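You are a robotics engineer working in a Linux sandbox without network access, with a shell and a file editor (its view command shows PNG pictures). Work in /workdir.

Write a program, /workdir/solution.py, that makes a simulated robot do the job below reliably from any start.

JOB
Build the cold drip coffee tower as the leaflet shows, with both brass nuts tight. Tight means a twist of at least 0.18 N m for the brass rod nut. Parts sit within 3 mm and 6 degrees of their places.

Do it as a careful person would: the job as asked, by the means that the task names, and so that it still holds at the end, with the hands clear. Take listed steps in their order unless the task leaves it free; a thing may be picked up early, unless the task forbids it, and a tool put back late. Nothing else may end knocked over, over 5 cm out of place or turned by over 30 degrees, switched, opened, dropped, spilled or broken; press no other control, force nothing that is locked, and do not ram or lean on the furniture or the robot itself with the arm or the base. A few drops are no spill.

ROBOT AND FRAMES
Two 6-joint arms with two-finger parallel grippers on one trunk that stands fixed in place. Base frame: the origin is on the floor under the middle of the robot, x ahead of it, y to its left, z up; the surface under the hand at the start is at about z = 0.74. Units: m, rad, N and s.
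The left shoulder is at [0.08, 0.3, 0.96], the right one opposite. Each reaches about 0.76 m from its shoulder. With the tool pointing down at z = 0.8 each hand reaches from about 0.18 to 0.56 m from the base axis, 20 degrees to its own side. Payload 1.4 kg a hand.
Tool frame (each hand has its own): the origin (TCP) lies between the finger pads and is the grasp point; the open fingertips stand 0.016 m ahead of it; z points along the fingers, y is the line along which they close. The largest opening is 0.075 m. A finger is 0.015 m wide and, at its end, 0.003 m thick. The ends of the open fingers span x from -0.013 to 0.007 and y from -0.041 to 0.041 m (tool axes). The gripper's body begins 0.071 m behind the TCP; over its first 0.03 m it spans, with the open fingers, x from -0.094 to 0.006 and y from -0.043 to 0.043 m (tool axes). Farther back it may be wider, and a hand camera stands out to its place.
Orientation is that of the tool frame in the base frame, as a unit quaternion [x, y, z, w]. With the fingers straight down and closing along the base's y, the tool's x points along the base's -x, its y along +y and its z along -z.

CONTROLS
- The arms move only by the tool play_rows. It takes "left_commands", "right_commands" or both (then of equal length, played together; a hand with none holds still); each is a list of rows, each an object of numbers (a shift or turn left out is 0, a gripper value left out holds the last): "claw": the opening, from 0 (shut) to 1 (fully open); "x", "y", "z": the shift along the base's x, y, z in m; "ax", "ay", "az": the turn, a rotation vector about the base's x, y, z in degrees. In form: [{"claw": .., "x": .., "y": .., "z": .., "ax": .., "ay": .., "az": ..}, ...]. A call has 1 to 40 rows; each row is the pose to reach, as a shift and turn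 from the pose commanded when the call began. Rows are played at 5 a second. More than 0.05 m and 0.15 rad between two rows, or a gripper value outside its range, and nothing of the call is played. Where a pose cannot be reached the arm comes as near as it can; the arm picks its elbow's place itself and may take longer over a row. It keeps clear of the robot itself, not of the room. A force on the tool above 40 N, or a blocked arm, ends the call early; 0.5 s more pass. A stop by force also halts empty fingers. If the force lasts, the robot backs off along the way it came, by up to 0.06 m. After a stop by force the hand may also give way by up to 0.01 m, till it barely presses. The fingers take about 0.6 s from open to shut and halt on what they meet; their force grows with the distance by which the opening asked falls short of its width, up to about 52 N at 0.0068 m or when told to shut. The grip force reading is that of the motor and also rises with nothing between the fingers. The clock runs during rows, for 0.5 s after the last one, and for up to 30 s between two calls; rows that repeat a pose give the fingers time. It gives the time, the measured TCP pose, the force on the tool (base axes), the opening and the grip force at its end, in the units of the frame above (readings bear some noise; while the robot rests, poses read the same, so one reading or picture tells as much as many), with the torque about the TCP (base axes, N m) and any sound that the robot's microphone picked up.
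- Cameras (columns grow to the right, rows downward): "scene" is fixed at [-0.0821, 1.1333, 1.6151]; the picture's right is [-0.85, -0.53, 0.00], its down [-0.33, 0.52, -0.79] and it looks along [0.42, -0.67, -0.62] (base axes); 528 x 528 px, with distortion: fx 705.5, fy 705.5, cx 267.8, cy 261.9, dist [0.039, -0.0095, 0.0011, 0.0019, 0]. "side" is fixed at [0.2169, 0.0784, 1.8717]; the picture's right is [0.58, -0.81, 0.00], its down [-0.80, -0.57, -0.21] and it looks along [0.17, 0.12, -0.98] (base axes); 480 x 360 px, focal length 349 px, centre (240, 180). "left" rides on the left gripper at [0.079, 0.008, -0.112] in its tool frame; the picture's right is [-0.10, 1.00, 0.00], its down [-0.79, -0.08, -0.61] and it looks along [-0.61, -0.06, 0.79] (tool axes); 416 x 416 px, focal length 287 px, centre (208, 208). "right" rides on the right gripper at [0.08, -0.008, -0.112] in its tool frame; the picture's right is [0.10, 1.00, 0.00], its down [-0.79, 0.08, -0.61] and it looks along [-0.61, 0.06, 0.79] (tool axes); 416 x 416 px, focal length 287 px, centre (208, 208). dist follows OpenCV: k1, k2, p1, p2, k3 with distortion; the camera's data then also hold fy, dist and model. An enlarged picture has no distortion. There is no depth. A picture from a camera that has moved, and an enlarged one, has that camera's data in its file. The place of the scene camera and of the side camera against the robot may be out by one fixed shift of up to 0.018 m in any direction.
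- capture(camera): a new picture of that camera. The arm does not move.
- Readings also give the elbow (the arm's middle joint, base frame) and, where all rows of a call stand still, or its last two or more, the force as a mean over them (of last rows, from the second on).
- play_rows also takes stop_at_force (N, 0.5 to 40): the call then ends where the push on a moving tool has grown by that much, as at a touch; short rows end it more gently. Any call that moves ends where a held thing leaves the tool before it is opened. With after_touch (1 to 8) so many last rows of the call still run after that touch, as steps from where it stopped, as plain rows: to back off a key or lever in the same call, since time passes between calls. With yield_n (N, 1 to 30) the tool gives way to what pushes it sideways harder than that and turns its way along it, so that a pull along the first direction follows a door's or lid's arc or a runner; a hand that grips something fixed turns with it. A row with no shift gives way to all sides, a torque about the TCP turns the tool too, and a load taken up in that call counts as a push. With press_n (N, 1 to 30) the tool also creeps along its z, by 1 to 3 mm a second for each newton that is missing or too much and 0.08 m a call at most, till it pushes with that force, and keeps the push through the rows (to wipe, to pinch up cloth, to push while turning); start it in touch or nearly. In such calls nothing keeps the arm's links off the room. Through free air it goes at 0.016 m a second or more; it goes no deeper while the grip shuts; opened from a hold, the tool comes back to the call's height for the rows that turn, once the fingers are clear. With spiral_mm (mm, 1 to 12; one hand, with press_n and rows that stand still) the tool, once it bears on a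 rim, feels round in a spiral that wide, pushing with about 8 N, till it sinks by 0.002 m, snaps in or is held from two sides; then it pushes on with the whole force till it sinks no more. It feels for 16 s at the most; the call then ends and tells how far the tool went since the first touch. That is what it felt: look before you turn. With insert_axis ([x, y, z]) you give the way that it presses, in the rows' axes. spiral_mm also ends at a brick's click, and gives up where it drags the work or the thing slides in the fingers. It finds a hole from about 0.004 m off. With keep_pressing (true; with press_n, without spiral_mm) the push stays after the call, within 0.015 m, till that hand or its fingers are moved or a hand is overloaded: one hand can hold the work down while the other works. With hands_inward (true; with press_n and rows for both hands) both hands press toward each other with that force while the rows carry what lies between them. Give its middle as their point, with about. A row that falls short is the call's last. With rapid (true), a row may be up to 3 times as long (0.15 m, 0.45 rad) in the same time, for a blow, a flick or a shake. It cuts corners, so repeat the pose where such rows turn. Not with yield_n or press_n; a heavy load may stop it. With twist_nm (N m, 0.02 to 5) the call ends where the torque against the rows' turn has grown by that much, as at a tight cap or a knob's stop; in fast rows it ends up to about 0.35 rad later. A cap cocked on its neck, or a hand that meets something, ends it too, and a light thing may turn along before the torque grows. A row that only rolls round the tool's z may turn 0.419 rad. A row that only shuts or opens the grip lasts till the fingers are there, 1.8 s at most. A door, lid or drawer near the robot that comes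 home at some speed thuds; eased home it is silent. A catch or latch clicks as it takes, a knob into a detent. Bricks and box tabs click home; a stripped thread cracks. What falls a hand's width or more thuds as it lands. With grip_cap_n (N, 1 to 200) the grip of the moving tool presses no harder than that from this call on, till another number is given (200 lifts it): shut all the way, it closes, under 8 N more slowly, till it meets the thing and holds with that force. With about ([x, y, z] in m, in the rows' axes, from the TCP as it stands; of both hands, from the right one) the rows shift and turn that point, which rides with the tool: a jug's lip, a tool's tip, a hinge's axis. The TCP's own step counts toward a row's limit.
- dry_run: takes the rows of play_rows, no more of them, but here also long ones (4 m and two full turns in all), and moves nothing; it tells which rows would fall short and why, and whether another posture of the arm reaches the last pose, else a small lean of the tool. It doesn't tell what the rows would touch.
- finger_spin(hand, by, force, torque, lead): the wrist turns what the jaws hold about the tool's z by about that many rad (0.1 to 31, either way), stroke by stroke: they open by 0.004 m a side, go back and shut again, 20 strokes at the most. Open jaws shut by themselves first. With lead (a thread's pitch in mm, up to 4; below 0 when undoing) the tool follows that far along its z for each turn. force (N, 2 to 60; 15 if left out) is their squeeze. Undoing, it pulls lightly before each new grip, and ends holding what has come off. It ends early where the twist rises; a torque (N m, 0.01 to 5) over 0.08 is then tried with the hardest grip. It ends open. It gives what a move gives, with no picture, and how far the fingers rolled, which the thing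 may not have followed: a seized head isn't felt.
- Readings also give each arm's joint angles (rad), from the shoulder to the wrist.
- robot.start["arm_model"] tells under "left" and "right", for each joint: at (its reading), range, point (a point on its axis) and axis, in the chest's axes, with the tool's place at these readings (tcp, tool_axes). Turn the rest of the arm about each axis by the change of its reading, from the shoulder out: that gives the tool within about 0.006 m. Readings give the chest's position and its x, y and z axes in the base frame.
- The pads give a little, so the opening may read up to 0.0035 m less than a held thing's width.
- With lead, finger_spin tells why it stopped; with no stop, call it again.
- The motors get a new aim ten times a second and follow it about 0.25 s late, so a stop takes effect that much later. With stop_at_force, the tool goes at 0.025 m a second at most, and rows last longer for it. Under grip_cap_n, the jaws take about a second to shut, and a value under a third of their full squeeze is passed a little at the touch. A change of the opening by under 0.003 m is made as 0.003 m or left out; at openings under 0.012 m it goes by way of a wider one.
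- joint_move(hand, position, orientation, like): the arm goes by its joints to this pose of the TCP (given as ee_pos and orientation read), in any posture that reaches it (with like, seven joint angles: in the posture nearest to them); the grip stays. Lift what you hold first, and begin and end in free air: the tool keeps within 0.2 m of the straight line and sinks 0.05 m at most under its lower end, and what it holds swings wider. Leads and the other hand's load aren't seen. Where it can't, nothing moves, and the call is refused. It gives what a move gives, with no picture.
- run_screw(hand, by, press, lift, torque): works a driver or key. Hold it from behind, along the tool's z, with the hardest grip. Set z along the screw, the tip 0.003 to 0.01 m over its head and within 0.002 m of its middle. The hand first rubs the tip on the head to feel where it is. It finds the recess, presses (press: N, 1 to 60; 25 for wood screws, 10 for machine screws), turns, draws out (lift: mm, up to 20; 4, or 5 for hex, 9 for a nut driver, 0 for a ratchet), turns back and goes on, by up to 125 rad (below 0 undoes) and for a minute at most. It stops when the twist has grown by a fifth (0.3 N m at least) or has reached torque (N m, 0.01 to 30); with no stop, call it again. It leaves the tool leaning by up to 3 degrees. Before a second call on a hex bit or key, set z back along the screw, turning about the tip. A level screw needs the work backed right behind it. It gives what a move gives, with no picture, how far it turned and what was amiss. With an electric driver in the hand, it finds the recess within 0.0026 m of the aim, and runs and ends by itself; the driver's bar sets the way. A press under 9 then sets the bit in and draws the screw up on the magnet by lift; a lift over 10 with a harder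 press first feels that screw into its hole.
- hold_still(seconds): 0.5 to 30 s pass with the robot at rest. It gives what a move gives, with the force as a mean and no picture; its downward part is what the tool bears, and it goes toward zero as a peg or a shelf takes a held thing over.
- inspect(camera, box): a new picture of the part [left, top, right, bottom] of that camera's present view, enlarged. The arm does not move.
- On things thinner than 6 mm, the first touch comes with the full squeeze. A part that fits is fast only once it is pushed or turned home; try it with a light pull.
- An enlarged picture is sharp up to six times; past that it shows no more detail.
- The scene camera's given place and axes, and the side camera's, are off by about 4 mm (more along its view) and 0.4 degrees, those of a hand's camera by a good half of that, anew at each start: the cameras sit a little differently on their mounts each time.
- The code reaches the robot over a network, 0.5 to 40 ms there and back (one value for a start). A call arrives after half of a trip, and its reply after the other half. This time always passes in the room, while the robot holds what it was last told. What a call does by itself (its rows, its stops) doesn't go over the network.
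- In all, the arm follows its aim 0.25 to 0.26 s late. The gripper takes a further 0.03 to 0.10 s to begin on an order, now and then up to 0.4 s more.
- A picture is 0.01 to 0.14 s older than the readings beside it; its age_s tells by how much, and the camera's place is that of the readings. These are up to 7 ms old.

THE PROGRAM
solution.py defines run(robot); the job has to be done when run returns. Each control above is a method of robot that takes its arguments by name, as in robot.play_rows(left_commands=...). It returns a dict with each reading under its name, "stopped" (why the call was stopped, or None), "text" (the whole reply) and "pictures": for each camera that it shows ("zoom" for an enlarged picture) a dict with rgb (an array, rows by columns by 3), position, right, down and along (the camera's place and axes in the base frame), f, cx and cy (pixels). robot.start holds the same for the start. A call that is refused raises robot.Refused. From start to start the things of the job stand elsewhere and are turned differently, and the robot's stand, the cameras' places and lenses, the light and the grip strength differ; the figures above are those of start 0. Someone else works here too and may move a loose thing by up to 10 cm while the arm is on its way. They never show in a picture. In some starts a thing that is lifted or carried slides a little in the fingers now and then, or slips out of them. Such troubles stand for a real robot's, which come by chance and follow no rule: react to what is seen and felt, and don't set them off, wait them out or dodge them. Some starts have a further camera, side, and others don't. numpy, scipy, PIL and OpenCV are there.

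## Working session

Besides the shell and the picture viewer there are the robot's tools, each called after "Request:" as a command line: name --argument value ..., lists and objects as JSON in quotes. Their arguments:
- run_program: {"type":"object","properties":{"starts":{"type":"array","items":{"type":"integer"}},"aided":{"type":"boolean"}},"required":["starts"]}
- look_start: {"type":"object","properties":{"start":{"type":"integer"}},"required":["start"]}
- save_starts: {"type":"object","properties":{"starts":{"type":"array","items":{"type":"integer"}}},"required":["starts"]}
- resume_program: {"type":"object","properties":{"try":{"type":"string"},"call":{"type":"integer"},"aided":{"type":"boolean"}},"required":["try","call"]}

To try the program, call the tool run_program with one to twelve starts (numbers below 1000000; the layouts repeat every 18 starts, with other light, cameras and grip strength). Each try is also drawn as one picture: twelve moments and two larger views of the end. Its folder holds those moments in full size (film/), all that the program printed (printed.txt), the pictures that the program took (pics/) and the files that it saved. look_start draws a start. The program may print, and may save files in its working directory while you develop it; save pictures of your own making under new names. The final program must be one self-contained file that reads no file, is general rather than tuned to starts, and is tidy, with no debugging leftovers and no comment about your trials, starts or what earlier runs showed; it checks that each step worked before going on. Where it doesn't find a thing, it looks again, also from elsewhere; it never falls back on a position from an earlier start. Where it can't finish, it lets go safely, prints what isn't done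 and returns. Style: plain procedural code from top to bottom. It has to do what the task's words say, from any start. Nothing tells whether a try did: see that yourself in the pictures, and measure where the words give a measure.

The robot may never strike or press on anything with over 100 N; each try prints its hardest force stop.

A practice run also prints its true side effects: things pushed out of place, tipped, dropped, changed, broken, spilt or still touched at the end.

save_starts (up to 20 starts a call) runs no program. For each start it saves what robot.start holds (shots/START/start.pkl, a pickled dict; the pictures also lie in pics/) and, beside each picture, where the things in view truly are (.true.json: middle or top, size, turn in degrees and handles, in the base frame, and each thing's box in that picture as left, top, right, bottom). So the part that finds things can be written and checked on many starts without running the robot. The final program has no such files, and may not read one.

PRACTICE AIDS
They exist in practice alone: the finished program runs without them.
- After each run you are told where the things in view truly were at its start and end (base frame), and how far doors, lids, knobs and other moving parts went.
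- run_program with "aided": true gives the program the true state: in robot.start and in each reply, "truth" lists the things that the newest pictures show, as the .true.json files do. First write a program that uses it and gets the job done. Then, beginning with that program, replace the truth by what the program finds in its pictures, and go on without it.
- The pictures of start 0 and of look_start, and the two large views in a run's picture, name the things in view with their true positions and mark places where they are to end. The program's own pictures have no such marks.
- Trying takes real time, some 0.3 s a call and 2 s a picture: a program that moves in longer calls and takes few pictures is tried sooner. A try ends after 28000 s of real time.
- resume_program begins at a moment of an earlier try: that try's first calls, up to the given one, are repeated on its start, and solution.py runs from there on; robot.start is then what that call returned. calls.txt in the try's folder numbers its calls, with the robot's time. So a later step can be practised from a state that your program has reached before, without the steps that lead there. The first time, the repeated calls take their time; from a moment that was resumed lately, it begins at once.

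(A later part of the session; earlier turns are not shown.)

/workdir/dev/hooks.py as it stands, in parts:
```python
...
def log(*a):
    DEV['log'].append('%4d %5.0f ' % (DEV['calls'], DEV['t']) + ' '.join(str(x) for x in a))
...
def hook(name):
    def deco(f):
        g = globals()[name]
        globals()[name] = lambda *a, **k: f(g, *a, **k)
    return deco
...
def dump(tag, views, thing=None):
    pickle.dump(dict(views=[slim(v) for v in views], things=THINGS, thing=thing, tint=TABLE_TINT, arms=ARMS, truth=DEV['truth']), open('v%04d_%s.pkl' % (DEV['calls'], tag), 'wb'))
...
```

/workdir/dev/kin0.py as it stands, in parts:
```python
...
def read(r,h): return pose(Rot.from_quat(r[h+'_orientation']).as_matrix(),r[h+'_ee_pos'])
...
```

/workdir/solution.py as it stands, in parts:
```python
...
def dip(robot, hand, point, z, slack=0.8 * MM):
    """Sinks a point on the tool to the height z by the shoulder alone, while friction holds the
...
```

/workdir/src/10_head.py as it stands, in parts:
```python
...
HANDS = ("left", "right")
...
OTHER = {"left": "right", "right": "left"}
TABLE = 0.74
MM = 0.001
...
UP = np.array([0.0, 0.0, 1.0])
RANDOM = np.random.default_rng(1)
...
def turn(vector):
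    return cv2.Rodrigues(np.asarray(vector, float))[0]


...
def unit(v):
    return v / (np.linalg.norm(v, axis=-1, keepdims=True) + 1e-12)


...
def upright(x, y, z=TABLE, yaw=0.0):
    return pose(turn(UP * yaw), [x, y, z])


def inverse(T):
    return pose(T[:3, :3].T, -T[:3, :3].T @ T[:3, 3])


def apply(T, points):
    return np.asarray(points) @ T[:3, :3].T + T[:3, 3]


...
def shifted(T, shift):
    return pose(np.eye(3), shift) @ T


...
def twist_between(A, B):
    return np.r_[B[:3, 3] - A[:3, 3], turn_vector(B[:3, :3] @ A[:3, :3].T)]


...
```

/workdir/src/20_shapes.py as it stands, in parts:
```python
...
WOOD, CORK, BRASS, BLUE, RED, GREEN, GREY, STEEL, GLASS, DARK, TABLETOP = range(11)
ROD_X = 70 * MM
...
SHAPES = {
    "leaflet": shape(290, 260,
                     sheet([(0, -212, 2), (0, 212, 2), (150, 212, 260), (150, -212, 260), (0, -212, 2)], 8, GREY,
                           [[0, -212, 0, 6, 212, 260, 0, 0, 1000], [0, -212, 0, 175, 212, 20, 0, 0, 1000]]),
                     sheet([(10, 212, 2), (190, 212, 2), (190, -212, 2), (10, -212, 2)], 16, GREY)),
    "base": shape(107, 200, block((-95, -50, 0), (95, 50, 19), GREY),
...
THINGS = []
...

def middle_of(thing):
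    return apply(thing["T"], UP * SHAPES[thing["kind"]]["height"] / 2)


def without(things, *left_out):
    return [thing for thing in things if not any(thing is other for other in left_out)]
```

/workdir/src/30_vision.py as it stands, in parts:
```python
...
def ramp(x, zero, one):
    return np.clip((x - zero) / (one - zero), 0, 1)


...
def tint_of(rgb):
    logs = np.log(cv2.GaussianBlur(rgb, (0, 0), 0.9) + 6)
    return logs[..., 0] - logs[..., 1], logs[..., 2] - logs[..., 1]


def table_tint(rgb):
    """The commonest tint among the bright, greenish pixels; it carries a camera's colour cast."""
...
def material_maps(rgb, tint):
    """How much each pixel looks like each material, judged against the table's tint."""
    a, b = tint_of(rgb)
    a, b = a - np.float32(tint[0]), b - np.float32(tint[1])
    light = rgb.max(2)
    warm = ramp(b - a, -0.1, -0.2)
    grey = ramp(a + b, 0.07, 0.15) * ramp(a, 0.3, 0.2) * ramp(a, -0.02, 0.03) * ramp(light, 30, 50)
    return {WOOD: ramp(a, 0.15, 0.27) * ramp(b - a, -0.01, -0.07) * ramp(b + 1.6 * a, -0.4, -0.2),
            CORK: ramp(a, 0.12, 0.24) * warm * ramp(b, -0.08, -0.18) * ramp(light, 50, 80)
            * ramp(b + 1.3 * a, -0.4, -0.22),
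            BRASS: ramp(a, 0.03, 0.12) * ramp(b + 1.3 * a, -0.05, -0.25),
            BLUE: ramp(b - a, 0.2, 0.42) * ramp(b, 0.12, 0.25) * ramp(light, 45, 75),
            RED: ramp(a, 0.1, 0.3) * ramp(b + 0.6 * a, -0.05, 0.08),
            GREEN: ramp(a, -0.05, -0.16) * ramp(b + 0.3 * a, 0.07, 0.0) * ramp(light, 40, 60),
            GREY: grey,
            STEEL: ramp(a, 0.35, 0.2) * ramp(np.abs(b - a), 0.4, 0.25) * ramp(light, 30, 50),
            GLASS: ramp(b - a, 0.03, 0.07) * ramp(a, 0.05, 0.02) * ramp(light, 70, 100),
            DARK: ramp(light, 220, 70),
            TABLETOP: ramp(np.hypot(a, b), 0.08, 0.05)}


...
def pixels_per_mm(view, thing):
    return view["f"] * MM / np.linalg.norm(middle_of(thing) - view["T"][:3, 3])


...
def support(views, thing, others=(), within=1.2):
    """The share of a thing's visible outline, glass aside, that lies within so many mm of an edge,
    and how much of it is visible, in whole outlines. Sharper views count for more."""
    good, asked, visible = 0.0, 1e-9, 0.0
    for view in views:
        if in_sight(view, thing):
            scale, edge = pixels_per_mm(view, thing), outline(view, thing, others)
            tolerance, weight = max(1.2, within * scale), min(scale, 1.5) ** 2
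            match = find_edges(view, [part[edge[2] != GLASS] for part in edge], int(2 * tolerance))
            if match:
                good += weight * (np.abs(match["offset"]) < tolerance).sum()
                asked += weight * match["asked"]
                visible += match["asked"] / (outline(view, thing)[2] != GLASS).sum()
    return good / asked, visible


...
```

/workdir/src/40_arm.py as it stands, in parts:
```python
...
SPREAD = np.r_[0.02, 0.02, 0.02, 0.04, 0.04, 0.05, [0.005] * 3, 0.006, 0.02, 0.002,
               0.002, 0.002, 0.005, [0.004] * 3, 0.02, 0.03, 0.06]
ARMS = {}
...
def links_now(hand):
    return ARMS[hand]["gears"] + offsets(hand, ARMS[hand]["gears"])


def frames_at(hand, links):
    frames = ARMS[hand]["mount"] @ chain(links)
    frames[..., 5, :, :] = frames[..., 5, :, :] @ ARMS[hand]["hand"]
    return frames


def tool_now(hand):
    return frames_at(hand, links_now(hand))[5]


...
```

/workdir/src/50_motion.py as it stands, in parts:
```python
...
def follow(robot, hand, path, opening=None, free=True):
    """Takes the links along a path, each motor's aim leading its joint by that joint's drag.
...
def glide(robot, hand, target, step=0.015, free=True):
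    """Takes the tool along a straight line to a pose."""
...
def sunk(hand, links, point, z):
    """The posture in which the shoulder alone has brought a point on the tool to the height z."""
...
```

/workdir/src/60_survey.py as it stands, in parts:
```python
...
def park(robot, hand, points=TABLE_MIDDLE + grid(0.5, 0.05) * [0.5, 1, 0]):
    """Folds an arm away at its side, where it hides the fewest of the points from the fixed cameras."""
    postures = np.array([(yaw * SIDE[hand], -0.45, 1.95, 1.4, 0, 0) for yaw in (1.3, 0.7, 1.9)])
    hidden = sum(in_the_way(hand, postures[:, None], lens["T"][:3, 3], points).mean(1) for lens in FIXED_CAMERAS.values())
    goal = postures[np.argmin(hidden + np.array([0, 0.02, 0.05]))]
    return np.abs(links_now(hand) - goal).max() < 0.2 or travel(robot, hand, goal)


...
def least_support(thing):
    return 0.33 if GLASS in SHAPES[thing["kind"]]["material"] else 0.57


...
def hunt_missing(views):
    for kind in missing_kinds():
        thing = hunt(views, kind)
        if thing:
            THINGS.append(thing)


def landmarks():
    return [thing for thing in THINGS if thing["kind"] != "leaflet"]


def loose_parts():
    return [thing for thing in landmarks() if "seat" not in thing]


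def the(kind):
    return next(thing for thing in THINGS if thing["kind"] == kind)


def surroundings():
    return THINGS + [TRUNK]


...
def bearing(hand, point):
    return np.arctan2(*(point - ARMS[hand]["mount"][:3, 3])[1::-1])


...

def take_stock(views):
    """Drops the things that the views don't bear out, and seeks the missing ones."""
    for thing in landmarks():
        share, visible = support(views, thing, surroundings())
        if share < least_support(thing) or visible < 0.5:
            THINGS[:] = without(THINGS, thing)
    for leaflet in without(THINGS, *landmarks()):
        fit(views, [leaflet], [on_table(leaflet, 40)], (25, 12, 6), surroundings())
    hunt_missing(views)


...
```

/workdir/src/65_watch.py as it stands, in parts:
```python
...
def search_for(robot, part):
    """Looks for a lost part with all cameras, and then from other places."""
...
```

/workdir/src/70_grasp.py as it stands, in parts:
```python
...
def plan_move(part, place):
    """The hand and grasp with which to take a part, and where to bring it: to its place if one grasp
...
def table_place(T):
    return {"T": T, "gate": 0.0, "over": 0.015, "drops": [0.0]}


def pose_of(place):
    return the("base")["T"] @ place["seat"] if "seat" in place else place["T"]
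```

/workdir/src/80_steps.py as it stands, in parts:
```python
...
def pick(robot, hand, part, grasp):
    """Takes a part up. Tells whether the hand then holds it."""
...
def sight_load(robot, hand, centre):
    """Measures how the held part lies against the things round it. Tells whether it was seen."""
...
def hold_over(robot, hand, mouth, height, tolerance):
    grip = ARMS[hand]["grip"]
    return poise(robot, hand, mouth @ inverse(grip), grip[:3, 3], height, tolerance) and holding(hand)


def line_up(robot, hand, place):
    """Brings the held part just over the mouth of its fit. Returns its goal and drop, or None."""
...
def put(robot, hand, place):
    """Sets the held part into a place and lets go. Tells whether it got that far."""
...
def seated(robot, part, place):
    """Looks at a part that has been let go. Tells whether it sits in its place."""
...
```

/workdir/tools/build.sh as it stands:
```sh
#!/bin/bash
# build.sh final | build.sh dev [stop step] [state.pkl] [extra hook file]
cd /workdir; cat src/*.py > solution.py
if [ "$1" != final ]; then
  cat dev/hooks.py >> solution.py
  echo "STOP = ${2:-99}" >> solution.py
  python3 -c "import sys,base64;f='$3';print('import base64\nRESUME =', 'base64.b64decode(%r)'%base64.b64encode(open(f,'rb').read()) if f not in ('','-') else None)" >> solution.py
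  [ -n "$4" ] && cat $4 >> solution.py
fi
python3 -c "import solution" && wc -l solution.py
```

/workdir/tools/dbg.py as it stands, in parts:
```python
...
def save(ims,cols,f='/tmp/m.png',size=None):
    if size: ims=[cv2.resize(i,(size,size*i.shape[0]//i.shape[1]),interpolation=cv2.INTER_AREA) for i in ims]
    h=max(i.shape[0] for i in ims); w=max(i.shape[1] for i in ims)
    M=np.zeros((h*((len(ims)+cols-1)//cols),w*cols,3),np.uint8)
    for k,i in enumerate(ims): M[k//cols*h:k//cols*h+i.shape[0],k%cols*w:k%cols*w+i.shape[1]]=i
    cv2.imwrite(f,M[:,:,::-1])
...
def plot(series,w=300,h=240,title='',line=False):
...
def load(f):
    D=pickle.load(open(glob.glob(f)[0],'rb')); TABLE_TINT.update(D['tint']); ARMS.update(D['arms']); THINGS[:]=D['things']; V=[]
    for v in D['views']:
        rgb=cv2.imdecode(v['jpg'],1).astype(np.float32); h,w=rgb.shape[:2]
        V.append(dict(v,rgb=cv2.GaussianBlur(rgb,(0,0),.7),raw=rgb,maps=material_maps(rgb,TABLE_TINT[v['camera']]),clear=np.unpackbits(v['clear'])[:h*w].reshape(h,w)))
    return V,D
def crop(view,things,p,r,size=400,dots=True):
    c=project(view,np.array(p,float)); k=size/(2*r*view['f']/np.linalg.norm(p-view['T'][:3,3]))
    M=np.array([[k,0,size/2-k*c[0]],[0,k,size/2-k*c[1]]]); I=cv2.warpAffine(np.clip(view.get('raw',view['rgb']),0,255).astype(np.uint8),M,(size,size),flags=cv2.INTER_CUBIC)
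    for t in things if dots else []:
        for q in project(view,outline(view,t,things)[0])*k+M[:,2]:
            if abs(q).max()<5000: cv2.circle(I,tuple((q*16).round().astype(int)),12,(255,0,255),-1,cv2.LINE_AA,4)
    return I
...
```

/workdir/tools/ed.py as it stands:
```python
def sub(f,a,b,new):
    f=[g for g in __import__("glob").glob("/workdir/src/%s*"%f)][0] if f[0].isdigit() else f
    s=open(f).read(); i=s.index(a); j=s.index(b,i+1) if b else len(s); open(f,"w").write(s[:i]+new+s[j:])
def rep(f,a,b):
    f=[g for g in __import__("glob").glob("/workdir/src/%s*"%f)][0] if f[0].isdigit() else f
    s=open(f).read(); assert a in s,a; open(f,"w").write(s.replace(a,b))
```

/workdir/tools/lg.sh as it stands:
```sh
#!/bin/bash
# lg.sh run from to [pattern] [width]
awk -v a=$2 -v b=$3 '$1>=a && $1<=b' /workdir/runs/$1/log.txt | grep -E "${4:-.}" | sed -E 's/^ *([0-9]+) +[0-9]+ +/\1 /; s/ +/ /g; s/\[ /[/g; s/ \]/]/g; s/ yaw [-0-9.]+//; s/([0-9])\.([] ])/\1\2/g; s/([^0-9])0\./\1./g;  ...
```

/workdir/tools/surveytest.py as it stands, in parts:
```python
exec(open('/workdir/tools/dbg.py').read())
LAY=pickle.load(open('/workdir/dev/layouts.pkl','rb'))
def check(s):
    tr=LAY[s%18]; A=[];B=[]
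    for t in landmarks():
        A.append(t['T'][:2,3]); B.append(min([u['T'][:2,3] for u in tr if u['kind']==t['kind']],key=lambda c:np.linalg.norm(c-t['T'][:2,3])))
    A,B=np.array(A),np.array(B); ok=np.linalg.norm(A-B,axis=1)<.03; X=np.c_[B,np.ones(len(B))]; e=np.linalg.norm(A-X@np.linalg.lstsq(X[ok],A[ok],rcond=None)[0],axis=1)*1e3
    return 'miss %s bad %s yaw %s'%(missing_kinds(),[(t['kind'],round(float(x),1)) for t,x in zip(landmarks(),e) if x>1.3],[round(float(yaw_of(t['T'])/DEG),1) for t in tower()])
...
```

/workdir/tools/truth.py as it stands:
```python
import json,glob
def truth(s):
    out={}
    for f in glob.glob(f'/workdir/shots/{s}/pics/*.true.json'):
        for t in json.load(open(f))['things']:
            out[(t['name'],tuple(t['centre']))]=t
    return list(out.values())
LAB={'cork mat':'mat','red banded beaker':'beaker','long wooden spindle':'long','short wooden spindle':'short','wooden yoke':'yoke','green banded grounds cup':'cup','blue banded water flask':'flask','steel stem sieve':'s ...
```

```bash
cd /workdir && cat > /tmp/t.py <<'E'
__name__='x'
exec(open('/workdir/tools/surveytest.py').read())
print([(s,*(t['T'][:2,3]*1e3).round(0).tolist()) for s in range(18) for t in LAY[s] if t['kind']=='base'])
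V,D=load('runs/009_start0/v*_survey.pkl'); TR=list(THINGS); THINGS.clear(); hunt_missing(V[:1]); print([(t['kind'],t['T'][:2,3],round(support(V[:1],t,surroundings())[0],2),round(support(V,t,surroundings())[0],2)) for t in THINGS if t['kind'] in ('lid','mat','yoke')])
V,D=load('runs/010_start3/v*_survey.pkl'); f=the('flask'); C=sorted([v for v in V if support([v],f,THINGS)[1]>.7],key=lambda v:-pixels_per_mm(v,f))[:4]
print([(round(pixels_per_mm(v,f),2),round(support([v],f,THINGS)[0],2)) for v in C])
save([crop(v,[f],middle_of(f),.055,330) for v in C]+[crop(dict(v,raw=np.dstack([v['maps'][BLUE]]*3)*255),[f],middle_of(f),.055,330) for v in C],4)
E
python3 /tmp/t.py
```

```text
[(0, 459.0, 160.0), (1, 505.0, -140.0), (2, 505.0, 108.0), (3, 505.0, 110.0), (4, 455.0, 60.0), (5, 406.0, 208.0), (6, 455.0, 59.0), (7, 505.0, 109.0), (8, 455.0, 59.0), (9, 457.0, -40.0), (10, 441.0, 71.0), (11, 455.0, -90.0), (12, 455.0, -41.0), (13, 507.0, 11.0), (14, 438.0, -24.0), (15, 605.0, 9.0), (16, 455.0, -91.0), (17, 455.0, -138.0)]
[('yoke', array([0.51, 0.42]), np.float64(1.0), np.float64(0.97)), ('lid', array([0.54, 0.33]), np.float64(0.98), np.float64(0.42)), ('mat', array([0.34, 0.44]), np.float64(0.78), np.float64(0.34))]
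[(np.float64(1.29), np.float64(0.55)), (np.float64(1.03), np.float64(0.01)), (np.float64(0.79), np.float64(0.75)), (np.float64(0.7), np.float64(0.69))]
```

View /tmp/m.png

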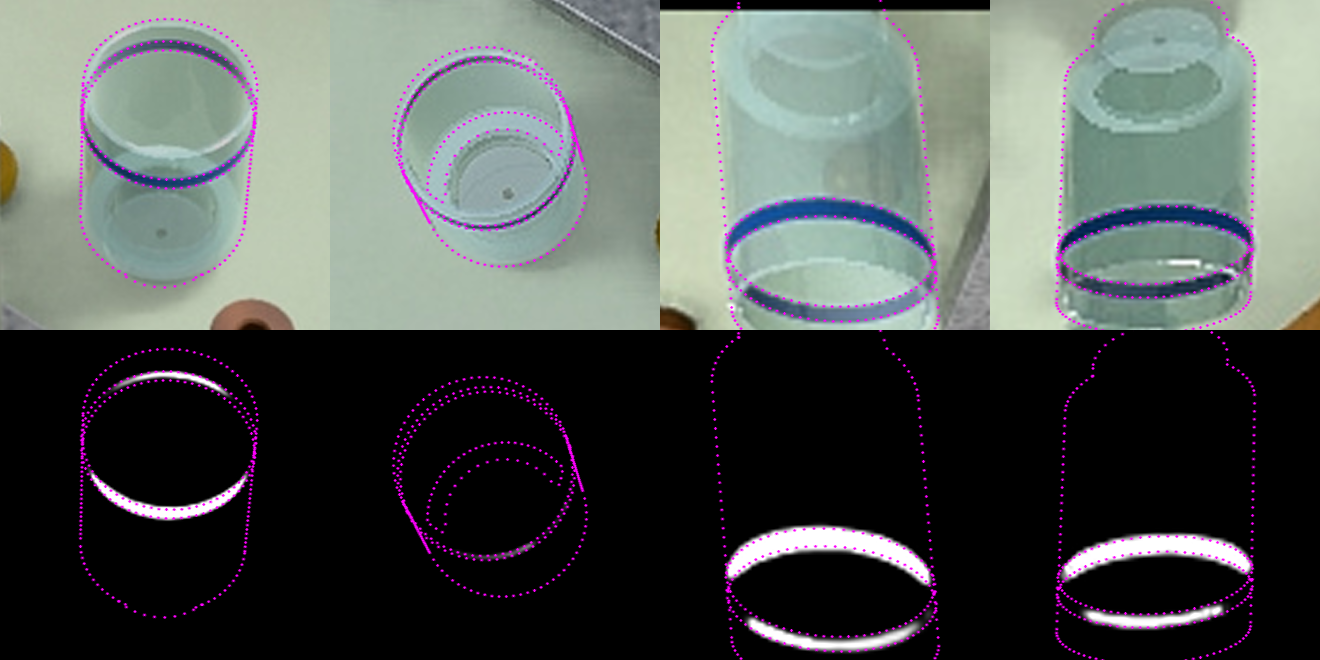

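```bash
cd /workdir && cat > /tmp/t.py <<'E'
exec(open('/workdir/tools/dbg.py').read())
LAY=pickle.load(open('/workdir/dev/layouts.pkl','rb'))
B={0:(.455,.16),1:(.505,-.14),2:(.505,.11),3:(.505,.11),7:(.505,.11),4:(.455,.06),6:(.455,.06),8:(.455,.06),10:(.455,.06),5:(.405,.21),9:(.455,-.04),12:(.455,-.04),14:(.455,-.04),11:(.455,-.09),16:(.455,-.09),13:(.505,.01),15:(.605,.01),17:(.455,-.14)}
for s in B:
    for t in LAY[s]:
        if t['kind']=='base': t['T']=upright(*B[s],TABLE,np.pi/2); t['seat']=np.eye(4)
pickle.dump(LAY,open('/workdir/dev/layouts.pkl','wb'))
R={'lid':[],'mat':[],'yoke':[]}
for f in sorted(glob.glob('shots/*/pics/*.true.json')):
    j=json.load(open(f)); j=j if isinstance(j,list) else j['things']; rgb=cv2.imread(f.replace('.true.json','.png'))[:,:,::-1].astype(np.float32)
    try: tint=table_tint(rgb)
    except Exception: continue
    M=material_maps(rgb,tint); a,b=tint_of(rgb); a=a-tint[0]; b=b-tint[1]; g=np.median(rgb[...,1][M[TABLETOP]>.5])
    for t in j:
        k=LAB[t['name']]
        if k in R:
            l,tp,r,bt=np.clip(t['box'],0,None).astype(int); m=np.zeros(a.shape,bool); m[tp:bt,l:r]=1; m&=M[WOOD]>.7
            if m.sum()>100: R[k].append((np.percentile(rgb[...,1][m],70)/g,np.percentile(rgb[...,0][m],70)/g,np.median(a[m]),np.median(b[m]),g))
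for k in R: print(k,len(R[k])); print(np.percentile(R[k],[0,5,50,95,100],axis=0).T)
E
python3 /tmp/t.py 2>&1 | grep -v Warn
```

```text
Traceback (most recent call last):
  File "/tmp/t.py", line 17, in <module>
    l,tp,r,bt=np.clip(t['box'],0,None).astype(int); m=np.zeros(a.shape,bool); m[tp:bt,l:r]=1; m&=M[WOOD]>.7
                      ~^^^^^^^
KeyError: 'box'
```

```bash
cd /workdir && sed -i "s/t\['box'\]/[v for kk,v in t.items() if 'box' in kk or 'pix' in kk][0]/" /tmp/t.py && python3 /tmp/t.py 2>&1 | grep -v Warn
```

```text
Traceback (most recent call last):
  File "/tmp/t.py", line 17, in <module>
    l,tp,r,bt=np.clip([v for kk,v in t.items() if 'box' in kk or 'pix' in kk][0],0,None).astype(int); m=np.zeros(a.shape,bool); m[tp:bt,l:r]=1; m&=M[WOOD]>.7
                      ~~~~~~~~~~~~~~~~~~~~~~~~~~~~~~~~~~~~~~~~~~~~~~~~~~~~~~~^^^
IndexError: list index out of range
```

```bash
cd /workdir && python3 -c "
import json;j=json.load(open('shots/0/pics/000_scene.true.json')) if __import__('os').path.exists('shots/0/pics/000_scene.true.json') else json.load(open(__import__('glob').glob('shots/0/pics/*scene*true*')[0]));print(str(j)[:400])"
```

```text
{'time_s': 0.0, 'things': [{'name': 'cork mat', 'centre': [0.546, 0.322, 0.744], 'size': [0.058, 0.058, 0.009], 'yaw': -111.0, 'tilt': 0, 'foot_top_z': [0.74, 0.749], 'box': [200, 281, 231, 303]}, {'name': 'red banded beaker', 'centre': [0.597, -0.145, 0.772], 'size': [0.056, 0.056, 0.065], 'yaw': 15.0, 'tilt': 0, 'foot_top_z': [0.74, 0.805], 'box': [301, 148, 325, 178]}, {'name': 'long wooden spi
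```

```bash
cd /workdir && sed -i "s/        if k in R:/        if k in R and 'box' in t:/" /tmp/t.py && python3 /tmp/t.py 2>&1 | grep -v Warn
```

```text
lid 46
[[  0.32   0.32   0.42   0.59   0.61]
 [  0.46   0.48   0.59   0.72   0.73]
 [  0.27   0.29   0.43   0.48   0.51]
 [ -0.33  -0.29  -0.16   0.     0.01]
 [152.   160.5  190.   229.75 241.  ]]
mat 56
[[  0.58   0.7    0.82   0.94   0.99]
 [  0.76   0.88   1.02   1.16   1.21]
 [  0.31   0.32   0.34   0.36   0.37]
 [ -0.36  -0.35  -0.29  -0.26  -0.22]
 [152.   164.75 192.   235.75 241.  ]]
yoke 112
[[  0.23   0.31   0.43   0.59   0.76]
 [  0.34   0.44   0.61   0.8    0.89]
 [  0.28   0.33   0.44   0.53   0.57]
 [ -0.52  -0.39  -0.22  -0.06   0.01]
 [137.   164.55 193.   232.8  241.  ]]
```

```bash
cd /workdir && python3 - <<'E'
exec(open('tools/ed.py').read())
rep('30','''    return {WOOD: ramp(a, 0.15, 0.27) * ramp(b - a, -0.01, -0.07) * ramp(b + 1.6 * a, -0.4, -0.2),
''','''    table = ramp(np.hypot(a, b), 0.08, 0.05)
    table_light = float(np.median(np.r_[light[table > 0.5], np.full(500, 190)]))
    tan = ramp(light / table_light, 0.72, 0.88) * ramp(b, -0.14, -0.21)
    return {WOOD: ramp(a, 0.15, 0.27) * ramp(b - a, -0.01, -0.07) * ramp(b + 1.6 * a, -0.4, -0.2) * (1 - tan),
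''')
rep('30','TABLETOP: ramp(np.hypot(a, b), 0.08, 0.05)}','TABLETOP: table}')
rep('30','''            tolerance, weight = max(1.2, within * scale), min(scale, 1.5) ** 2
''','''            tolerance = max(1.2, within * scale)
            # A vessel's band vanishes when seen from above.
            breadth = np.linalg.norm(unit(middle_of(thing) - view["T"][:3, 3])[:2]) if is_vessel(thing) else 1
            weight = min(scale * breadth, 1.5) ** 2
''')
rep('20','def middle_of','def is_vessel(thing):\n    return GLASS in SHAPES[thing["kind"]]["solid_material"]\n\n\ndef middle_of')
rep('60','0.33 if GLASS in SHAPES[thing["kind"]]["material"] else','0.33 if is_vessel(thing) else')
sub('60','def take_stock','    for leaflet in','''def take_stock(views):
    """Seeks the missing things, and anew those that the views don't bear out well."""
    for thing in landmarks():
        share, visible = support(views, thing, surroundings())
        if share < least_support(thing) + 0.12 or visible < 0.5:
            THINGS[:] = without(THINGS, thing)
''')
E
export OMP_NUM_THREADS=1; (python3 tools/surveytest.py 009_start0 010_start3 > /tmp/a.txt 2>&1 &  python3 tools/surveytest.py 010_start4 010_start13; wait); cat /tmp/a.txt
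cat > dev/x_capture.py <<'E'
def trial_runs(robot, kind, side, seat, n):
    place = {"seat": upright(side * ROD_X, 0, seat * MM), "gate": (200 - seat) * MM, "over": (200 - seat) * MM, "drops": [0, .008]}
    part = max((t for t in loose_parts() if t["kind"] == kind), key=lambda t: side * t['T'][1, 3]); home = table_place(part['T'])
    for _ in range(3):
        part.pop('lost', False) and search_for(robot, part)
        hand, grasp, target = plan_move(part, place); park(robot, OTHER[hand])
        if pick(robot, hand, part, grasp): break
    goal, drop = line_up(robot, hand, place); arm = ARMS[hand]; turned = inverse(pose_of(place)) @ goal
    R = turn(UP * bearing(hand, goal[:3, 3]))
    for k in range(n):
        off = R @ np.r_[RANDOM.uniform(-1, 1, 2) * [2.4, 1.8], 0] * MM * (k > 1)
        mouth = shifted(pose_of(place) @ turned, UP * place['gate'])
        hold_over(robot, hand, shifted(mouth, off), 6 * MM, .6 * MM); T0 = part['T'].copy()
        sight_load(robot, hand, mouth[:3, 3]); foot = arm['grip'][:3, 3]; mouth = shifted(pose_of(place) @ turned, UP * place['gate']); sur = twist_between(T0, part['T'])
        pred = R.T @ (apply(frames_at(hand, sunk(hand, links_now(hand), foot, mouth[2, 3]))[5], foot) - mouth[:3, 3])
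        ok = dip(robot, hand, foot, mouth[2, 3] - 7 * MM, 2.5 * MM)
        log('TRIAL', kind, pred[:2] / MM, ok, R.T @ (part['T'][:3, 3] - mouth[:3, 3]) / MM, 'surprise', R.T @ sur[:3] / MM)
        follow(robot, hand, [sunk(hand, links_now(hand), foot, mouth[2, 3] + 9 * MM)], free=False)
    glide(robot, hand, shifted(tool_now(hand), UP * .02)); park(robot, OTHER[hand]); put(robot, hand, home); seated(robot, part, home)
@hook('do_step')
def _(g, robot, *a):
    trial_runs(robot, 'long', 1, 20, 12); trial_runs(robot, 'yoke', 0, 180, 8); raise SystemExit
E
tools/build.sh dev 99 - dev/x_capture.py
```

```text
010_start4 was miss [] bad [('base', 3.8)] yaw [93.4]
   18 of 18 miss [] bad [] yaw [90.0] 57s base 0.70 flas 0.37
010_start13 was miss [] bad [] yaw [89.6]
   18 of 18 miss [] bad [] yaw [89.3] 32s nut 0.64
009_start0 was miss [] bad [('spreader', 834.1)] yaw []
   18 of 18 miss [] bad [] yaw [90.5] 62s
010_start3 was miss [] bad [] yaw [90.2]
   18 of 18 miss [] bad [] yaw [90.2] 55s flas 0.46 beak 0.45
1841 solution.py
```

Request:
run_program --starts '[2,10,12,9]' --aided true

```text
start 2: the program ran to its end; ended at 718 s after 543 calls; force stops 0; side effects: none; picture: runs/011_start2/film.png
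truly, at the start (base frame, m): cork mat middle [0.32, 0.029, 0.744], turned 141.0 degrees; red banded beaker middle [0.32, 0.21, 0.772], turned 98.0 degrees; long wooden spindle middle [0.297, 0.455, 0.784], turned -95.0 degrees; short wooden spindle middle [0.495, 0.295, 0.771], turned -33.0 degrees; wooden yoke middle [0.47, 0.52, 0.745], turned 80.0 degrees; long wooden spindle middle [0.61, -0.096, 0.784], turned -26.0 degrees; short wooden spindle middle [0.612, -0.001, 0.771], turned -150.0 degrees; wooden yoke middle [0.435, -0.147, 0.745], turned -51.0 degrees; green banded grounds cup middle [0.419, 0.377, 0.768], turned -87.0 degrees; blue banded water flask middle [0.659, 0.56, 0.783], turned 123.0 degrees; steel stem sieve middle [0.373, 0.109, 0.761], turned 12.0 degrees; white drip spreader middle [0.718, -0.174, 0.747], turned 78.0 degrees; blue drip valve middle [0.613, -0.309, 0.792], turned 167.0 degrees; wooden flask lid middle [0.347, 0.55, 0.747], turned -160.0 degrees; brass rod nut middle [0.65, 0.206, 0.748], turned 54.0 degrees; brass rod nut middle [0.515, 0.348, 0.748], turned -58.0 degrees
truly, at the end (base frame, m): cork mat middle [0.32, 0.029, 0.744], turned 141.0 degrees; red banded beaker middle [0.32, 0.21, 0.772], turned 98.0 degrees; long wooden spindle middle [0.297, 0.455, 0.784], turned -77.0 degrees; short wooden spindle middle [0.495, 0.295, 0.771], turned -33.0 degrees; wooden yoke middle [0.47, 0.52, 0.745], turned 80.0 degrees; long wooden spindle middle [0.61, -0.096, 0.784], turned -26.0 degrees; short wooden spindle middle [0.612, -0.001, 0.771], turned -150.0 degrees; wooden yoke middle [0.399, -0.102, 0.745], turned -52.0 degrees; green banded grounds cup middle [0.419, 0.377, 0.768], turned -87.0 degrees; blue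 banded water flask middle [0.659, 0.56, 0.783], turned 123.0 degrees; steel stem sieve middle [0.373, 0.109, 0.761], turned 12.0 degrees; white drip spreader middle [0.718, -0.174, 0.747], turned 78.0 degrees; blue drip valve middle [0.613, -0.309, 0.792], turned 167.0 degrees; wooden flask lid middle [0.347, 0.55, 0.747], turned -160.0 degrees; brass rod nut middle [0.65, 0.206, 0.748], turned 54.0 degrees; brass rod nut middle [0.515, 0.348, 0.748], turned -58.0 degrees
step -1  543   717 end real 1462

start 10: the program ran to its end; ended at 592 s after 426 calls; force stops 0; side effects: none; picture: runs/011_start10/film.png
truly, at the start (base frame, m): cork mat middle [0.429, 0.227, 0.744], turned -28.0 degrees; red banded beaker middle [0.471, -0.355, 0.772], turned -177.0 degrees; long wooden spindle middle [0.339, 0.209, 0.784], turned -72.0 degrees; short wooden spindle middle [0.731, 0.478, 0.771], turned 123.0 degrees; wooden yoke middle [0.401, 0.365, 0.745], turned 169.0 degrees; long wooden spindle middle [0.632, -0.221, 0.784], turned 152.0 degrees; short wooden spindle middle [0.312, -0.351, 0.771], turned -60.0 degrees; wooden yoke middle [0.418, -0.15, 0.745], turned -88.0 degrees; green banded grounds cup middle [0.486, 0.5, 0.768], turned 156.0 degrees; blue banded water flask middle [0.693, 0.4, 0.783], turned 65.0 degrees; steel stem sieve middle [0.329, -0.201, 0.761], turned 83.0 degrees; white drip spreader middle [0.32, -0.096, 0.747], turned -4.0 degrees; blue drip valve middle [0.569, -0.194, 0.792], turned -82.0 degrees; wooden flask lid middle [0.33, 0.502, 0.747], turned -56.0 degrees; brass rod nut middle [0.28, 0.151, 0.748], turned -151.0 degrees; brass rod nut middle [0.325, 0.021, 0.748], turned 40.0 degrees
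truly, at the end (base frame, m): cork mat middle [0.429, 0.227, 0.744], turned -28.0 degrees; red banded beaker middle [0.471, -0.355, 0.772], turned -177.0 degrees; long wooden spindle middle [0.339, 0.209, 0.784], turned -70.0 degrees; short wooden spindle middle [0.731, 0.478, 0.771], turned 123.0 degrees; wooden yoke middle [0.401, 0.365, 0.745], turned 169.0 degrees; long wooden spindle middle [0.632, -0.221, 0.784], turned 152.0 degrees; short wooden spindle middle [0.312, -0.351, 0.771], turned -60.0 degrees; wooden yoke middle [0.418, -0.15, 0.745], turned -88.0 degrees; green banded grounds cup middle [0.486, 0.5, 0.768], turned 156.0 degrees; blue banded water flask middle [0.693, 0.4, 0.783], turned 65.0 degrees; steel stem sieve middle [0.329, -0.201, 0.761], turned 83.0 degrees; white drip spreader middle [0.32, -0.096, 0.747], turned -4.0 degrees; blue drip valve middle [0.569, -0.194, 0.792], turned -82.0 degrees; wooden flask lid middle [0.33, 0.502, 0.747], turned -56.0 degrees; brass rod nut middle [0.28, 0.151, 0.748], turned -151.0 degrees; brass rod nut middle [0.325, 0.021, 0.748], turned 40.0 degrees
step -1  426   592 end real 1193

start 12: the program ran to its end; ended at 523 s after 384 calls; force stops 0; side effects: none; picture: runs/011_start12/film.png
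truly, at the start (base frame, m): cork mat middle [0.58, -0.062, 0.744], turned -151.0 degrees; red banded beaker middle [0.541, -0.534, 0.772], turned 66.0 degrees; long wooden spindle middle [0.332, 0.265, 0.784], turned -89.0 degrees; short wooden spindle middle [0.358, 0.168, 0.771], turned -119.0 degrees; wooden yoke middle [0.516, 0.179, 0.745], turned 103.0 degrees; long wooden spindle middle [0.575, -0.163, 0.784], turned 37.0 degrees; short wooden spindle middle [0.298, -0.285, 0.771], turned -162.0 degrees; wooden yoke middle [0.423, -0.245, 0.745], turned -103.0 degrees; green banded grounds cup middle [0.442, 0.33, 0.768], turned -71.0 degrees; blue banded water flask middle [0.7, 0.225, 0.783], turned 103.0 degrees; steel stem sieve middle [0.256, -0.175, 0.761], turned -64.0 degrees; white drip spreader middle [0.548, -0.259, 0.747], turned 69.0 degrees; blue drip valve middle [0.578, -0.362, 0.792], turned 73.0 degrees; wooden flask lid middle [0.566, 0.368, 0.747], turned 20.0 degrees; brass rod nut middle [0.308, -0.06, 0.748], turned 9.0 degrees; brass rod nut middle [0.303, 0.113, 0.748], turned 117.0 degrees
truly, at the end (base frame, m): cork mat middle [0.58, -0.062, 0.744], turned -151.0 degrees; red banded beaker middle [0.541, -0.534, 0.772], turned 66.0 degrees; long wooden spindle middle [0.332, 0.265, 0.784], turned -91.0 degrees; short wooden spindle middle [0.358, 0.168, 0.771], turned -119.0 degrees; wooden yoke middle [0.516, 0.18, 0.745], turned 103.0 degrees; long wooden spindle middle [0.575, -0.163, 0.784], turned 37.0 degrees; short wooden spindle middle [0.298, -0.285, 0.771], turned -162.0 degrees; wooden yoke middle [0.423, -0.245, 0.745], turned -103.0 degrees; green banded grounds cup middle [0.442, 0.33, 0.768], turned -71.0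 degrees; blue banded water flask middle [0.7, 0.225, 0.783], turned 103.0 degrees; steel stem sieve middle [0.256, -0.175, 0.761], turned -64.0 degrees; white drip spreader middle [0.548, -0.259, 0.747], turned 69.0 degrees; blue drip valve middle [0.578, -0.362, 0.792], turned 73.0 degrees; wooden flask lid middle [0.566, 0.368, 0.747], turned 20.0 degrees; brass rod nut middle [0.308, -0.06, 0.748], turned 9.0 degrees; brass rod nut middle [0.303, 0.113, 0.748], turned 117.0 degrees
step -1  384   522 end real 1083

start 9: the program ran to its end; ended at 526 s after 381 calls; force stops 0; side effects: none; picture: runs/011_start9/film.png
truly, at the start (base frame, m): cork mat middle [0.268, 0.229, 0.744], turned 127.0 degrees; red banded beaker middle [0.558, -0.328, 0.772], turned 78.0 degrees; long wooden spindle middle [0.417, 0.332, 0.784], turned -72.0 degrees; short wooden spindle middle [0.531, 0.403, 0.771], turned 48.0 degrees; wooden yoke middle [0.411, 0.199, 0.745], turned -75.0 degrees; long wooden spindle middle [0.522, -0.175, 0.784], turned 39.0 degrees; short wooden spindle middle [0.344, -0.481, 0.771], turned 82.0 degrees; wooden yoke middle [0.399, -0.317, 0.745], turned 109.0 degrees; green banded grounds cup middle [0.271, 0.077, 0.768], turned -116.0 degrees; blue banded water flask middle [0.578, 0.334, 0.783], turned -2.0 degrees; steel stem sieve middle [0.525, -0.492, 0.761], turned 129.0 degrees; white drip spreader middle [0.271, -0.233, 0.747], turned -39.0 degrees; blue drip valve middle [0.578, -0.011, 0.792], turned 156.0 degrees; wooden flask lid middle [0.779, 0.215, 0.747], turned 58.0 degrees; brass rod nut middle [0.37, -0.191, 0.748], turned 167.0 degrees; brass rod nut middle [0.583, -0.203, 0.748], turned -158.0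 degrees
truly, at the end (base frame, m): cork mat middle [0.268, 0.229, 0.744], turned 127.0 degrees; red banded beaker middle [0.558, -0.328, 0.772], turned 78.0 degrees; long wooden spindle middle [0.417, 0.331, 0.784], turned -62.0 degrees; short wooden spindle middle [0.531, 0.403, 0.771], turned 48.0 degrees; wooden yoke middle [0.41, 0.199, 0.745], turned -75.0 degrees; long wooden spindle middle [0.522, -0.175, 0.784], turned 39.0 degrees; short wooden spindle middle [0.344, -0.481, 0.771], turned 82.0 degrees; wooden yoke middle [0.399, -0.317, 0.745], turned 109.0 degrees; green banded grounds cup middle [0.271, 0.077, 0.768], turned -116.0 degrees; blue banded water flask middle [0.578, 0.334, 0.783], turned -2.0 degrees; steel stem sieve middle [0.525, -0.492, 0.761], turned 129.0 degrees; white drip spreader middle [0.271, -0.233, 0.747], turned -39.0 degrees; blue drip valve middle [0.578, -0.011, 0.792], turned 156.0 degrees; wooden flask lid middle [0.779, 0.215, 0.747], turned 58.0 degrees; brass rod nut middle [0.37, -0.191, 0.748], turned 167.0 degrees; brass rod nut middle [0.583, -0.203, 0.748], turned -158.0 degrees
step -1  381   525 end real 1027
```

```bash
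cd /workdir && cat > /tmp/t.py <<'E'
exec(open('/workdir/tools/dbg.py').read())
import re
ims=[]
for kind in ('long','yoke'):
  for s in (2,10,12,9):
    L=open('runs/011_start%d/log.txt'%s).read().splitlines(); R=[]
    for l in L:
        if 'TRIAL '+kind in l:
            g=[np.array(x.split(),float) for x in re.findall(r'\[([^\]]*)\]',l)]; R.append(np.r_[g[0],'True' in l,g[1],g[2]])
    R=np.array(R); ok=R[:,2]>0
    ims.append(plot([(R[~ok,0],R[~ok,1]),(R[ok,0],R[ok,1]),([-3.5,3.5],[-3,3])],title='%s %d'%(kind,s)))
    print(kind,s,'fail z',R[~ok,5].round(1),'surprise',np.abs(R[:,6:]).mean(0))
save(ims,4)
P=[int(l.split()[3]) for s in (2,10,12,9) for l in open('runs/011_start%d/log.txt'%s) if ' poise' in l]; print(np.percentile(P,[10,50,90,100]))
E
python3 /tmp/t.py; tools/lg.sh 011_start2 0 600 'plan|pick|put|find_again|search|stock after|base' | tr '\n' ';'; grep -h 'after\|base (' runs/011_start{9,10,12}/log.txt | cut -c1-150
```

```text
long 2 fail z [0.3] surprise [0.5  0.84 0.22]
long 10 fail z [-0.2 -1.5 -0.2  0.5  0.8  0.6] surprise [0.63 0.45 0.22]
long 12 fail z [ 0.1 -0.6 -0.7 -0.5 -0.4] surprise [0.21 0.42 0.3 ]
long 9 fail z [1.3 1.1 0.8 0.8 0.9] surprise [0.34 0.51 0.32]
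yoke 2 fail z [-0.6 -0.2] surprise [0.1  0.66 0.23]
yoke 10 fail z [-1.  -1.9] surprise [0.28 0.76 0.34]
yoke 12 fail z [ 0.4  0.7 -2.6] surprise [0.14 0.55 0.26]
yoke 9 fail z [-1.6] surprise [0.2  0.34 0.24]
[ 1.   3.5  8.5 24. ]
60 stock before [] leaf .20 base .77 yoke .96 yoke .94 long .99 long .98 shor 1.00 shor .99 lid .79 mat .97 sp;60 stock after [];75 stock before [] leaf .75 base .80 yoke .97 yoke .93 long .99 long .98 shor .98 shor .99 lid .80 mat .97 spr;75 stock after [];75 base (array([729.4, 170.7]), np.float64(-2.1)) (array([506.6, 113.2]), np.float64(90.2)) ['scene', 'side'];75 plan long [295.3 459.1 740] ('left', 'tilt 36', T) 2.5s;86 pick T;263 put T;266 plan yoke [437.9 -145.5 740] ('left', 'tilt 29', T) 1.4s;279 pick T;540 put T;  60    88 stock after []
  75   164 stock after []
  75   164 base (array([ 657.7, -139.5]), np.float64(1.4)) (array([456.4, -48.1]), np.float64(88.7)) ['scene', 'side']
  61    92 stock after []
  76   170 stock after []
  76   170 base (array([913.8,  28.7]), np.float64(-44.6)) (array([446.8,  64.5]), np.float64(90.2)) ['scene', 'side']
  60    87 stock after []
  75   159 stock after []
  75   159 base (array([671. , -55.3]), np.float64(-0.9)) (array([461.3, -35.1]), np.float64(90.7)) ['scene', 'side']
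```

View /tmp/m.png

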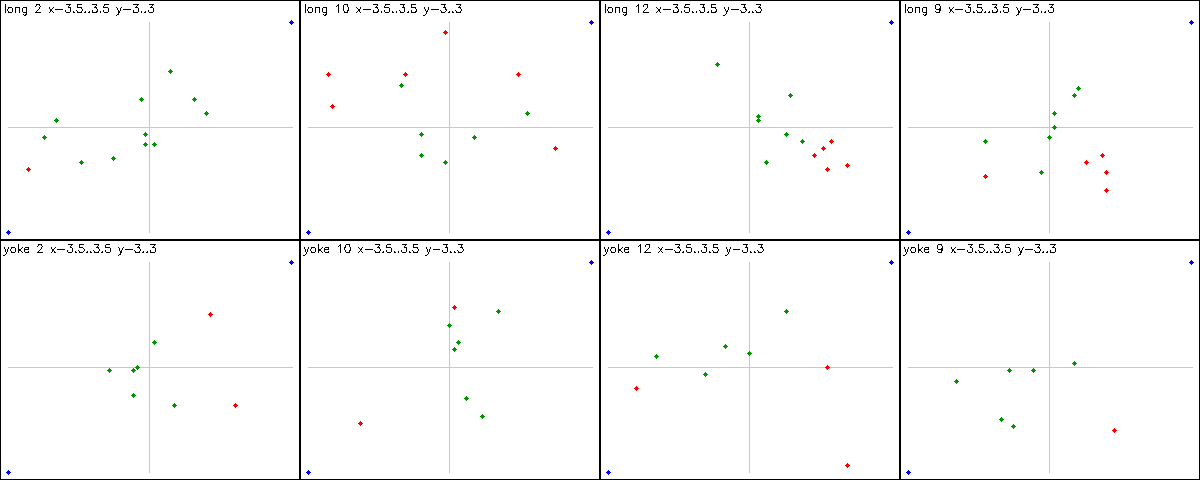

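```bash
cd /workdir && tools/lg.sh 011_start2 440 600 '.' 200 | awk '{k=$2; if(k==p) n++; else n=0; p=k; if(n<2) print}' | tail -n 22; cat > /tmp/t.py <<'E'
__name__='x'
exec(open('/workdir/tools/surveytest.py').read())
for s in (2,9,10,12):
    V,D=load('runs/011_start%d/v*_survey.pkl'%s); print(check(s), [(ARMS[h]['calibration']*SPREAD*1e3).round().astype(int) for h in HANDS])
E
python3 /tmp/t.py
```

```text
459 poise 24 [-22 28.4 0 3.5 2.9 .1] h -10.5
462 refit yoke .94 [-225.9 93.6 5.1] lean [-2.3 .4] moved [.6 .6 .6 -2.1 -4 -.9] le .92/.6 [-0 .6 -1.4] sc .96/.7 [-.1 .1 -.1] si .95/.2 [.1 -.2 0]
486 poise 24 [-34.2 39 0 2.6 2.1 .1] h -8.2
489 refit yoke .92 [-216.8 103.6 5.3] lean [-1.7 1.1] moved [2.4 -.3 -1.5 -1.6 -3.7 -.4] le .88/.6 [1.7 .6 -2.6] sc .95/.7 [-0 0 -0] si .92/.2 [-.1 0 0]
513 poise 24 [-65.7 80.5 0 7.5 6.4 .3] h 3.5
537 poise 24 [-36.3 46.1 -0 1.7 1.1 -.2] h .0
537 dip T 0 .0 dq [0 0 0 0 0 0] lag [-3 -10 -29 12 -5 3]
537 lower T 0 [-36.3 46.1 0 1.7 1.1 -.2] F [7.4, -9.4, -1.2]
539 opening (.075,) .0749 .0
540 put T
543 refit yoke .93 [-212.4 106.5 0] lean [.3 .2] moved [-.5 -.4 -0 -2 -1.3 -.4] le .92/.7 [-1.4 1.2 -1.7] sc .96/.8 [0 -.1 .1] si .93/.2 [0 -.2 0]
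543 TRUTH wooden yoke [.399, -.102, .745] [.74, .75] 0 -52.0
543 seated F
543 end real 1462
miss [] bad [] yaw [90.2] [array([  3,  18,   0,  12,  -7,  45,   3,   0,   2,   2, -17,   0,   2,   0,  -1,  -1,   0,   0,  12,   8,  56]), array([  1,  11,  -8,  -7,  -4,  -6,  -2,   0,   1,  -1, -13,   0,   1,   0,   0,  -4,   2,   0,  16,   3,  34])]
miss [] bad [] yaw [88.7] [array([-23,   6, -11, -43,  -6, -40,  -5,   4,   2,   3, -10,   0,   2,   0,  -1,  -2,  -3,   0,  21,   6,  -3]), array([-16,  12,  -3,  54,  15,  71,   5,  -4,  -2,  -2, -13,   0,   2,   0,  -1,   2,   0,   0,   8, -15,  61])]
miss [] bad [] yaw [90.2] [array([12,  7, -6, 61,  2, 36,  3,  0, -2,  1, -7,  0,  1,  1, -3,  2, -1,  0,  9,  5, 24]), array([  3,  19,  -4,  24,  -1,  16,  -2,   0,   2,  -1, -19,   0,   1,   0,   0,   3,   3,   0,  11,   0,  61])]
miss [] bad [] yaw [90.7] [array([ 15,   6,  -4,  10,   7,  56,   1,   1,  -1,  -2, -10,   0,   1,   0,  -1,   0,   0,   0,  20, -18,  18]), array([ -2,  22, -14, -27, -32, -17,  -2,  -1,   2,  -3, -17,   0,   1,   0,  -1,  -1,   7,   0,   5,  12,  64])]
```

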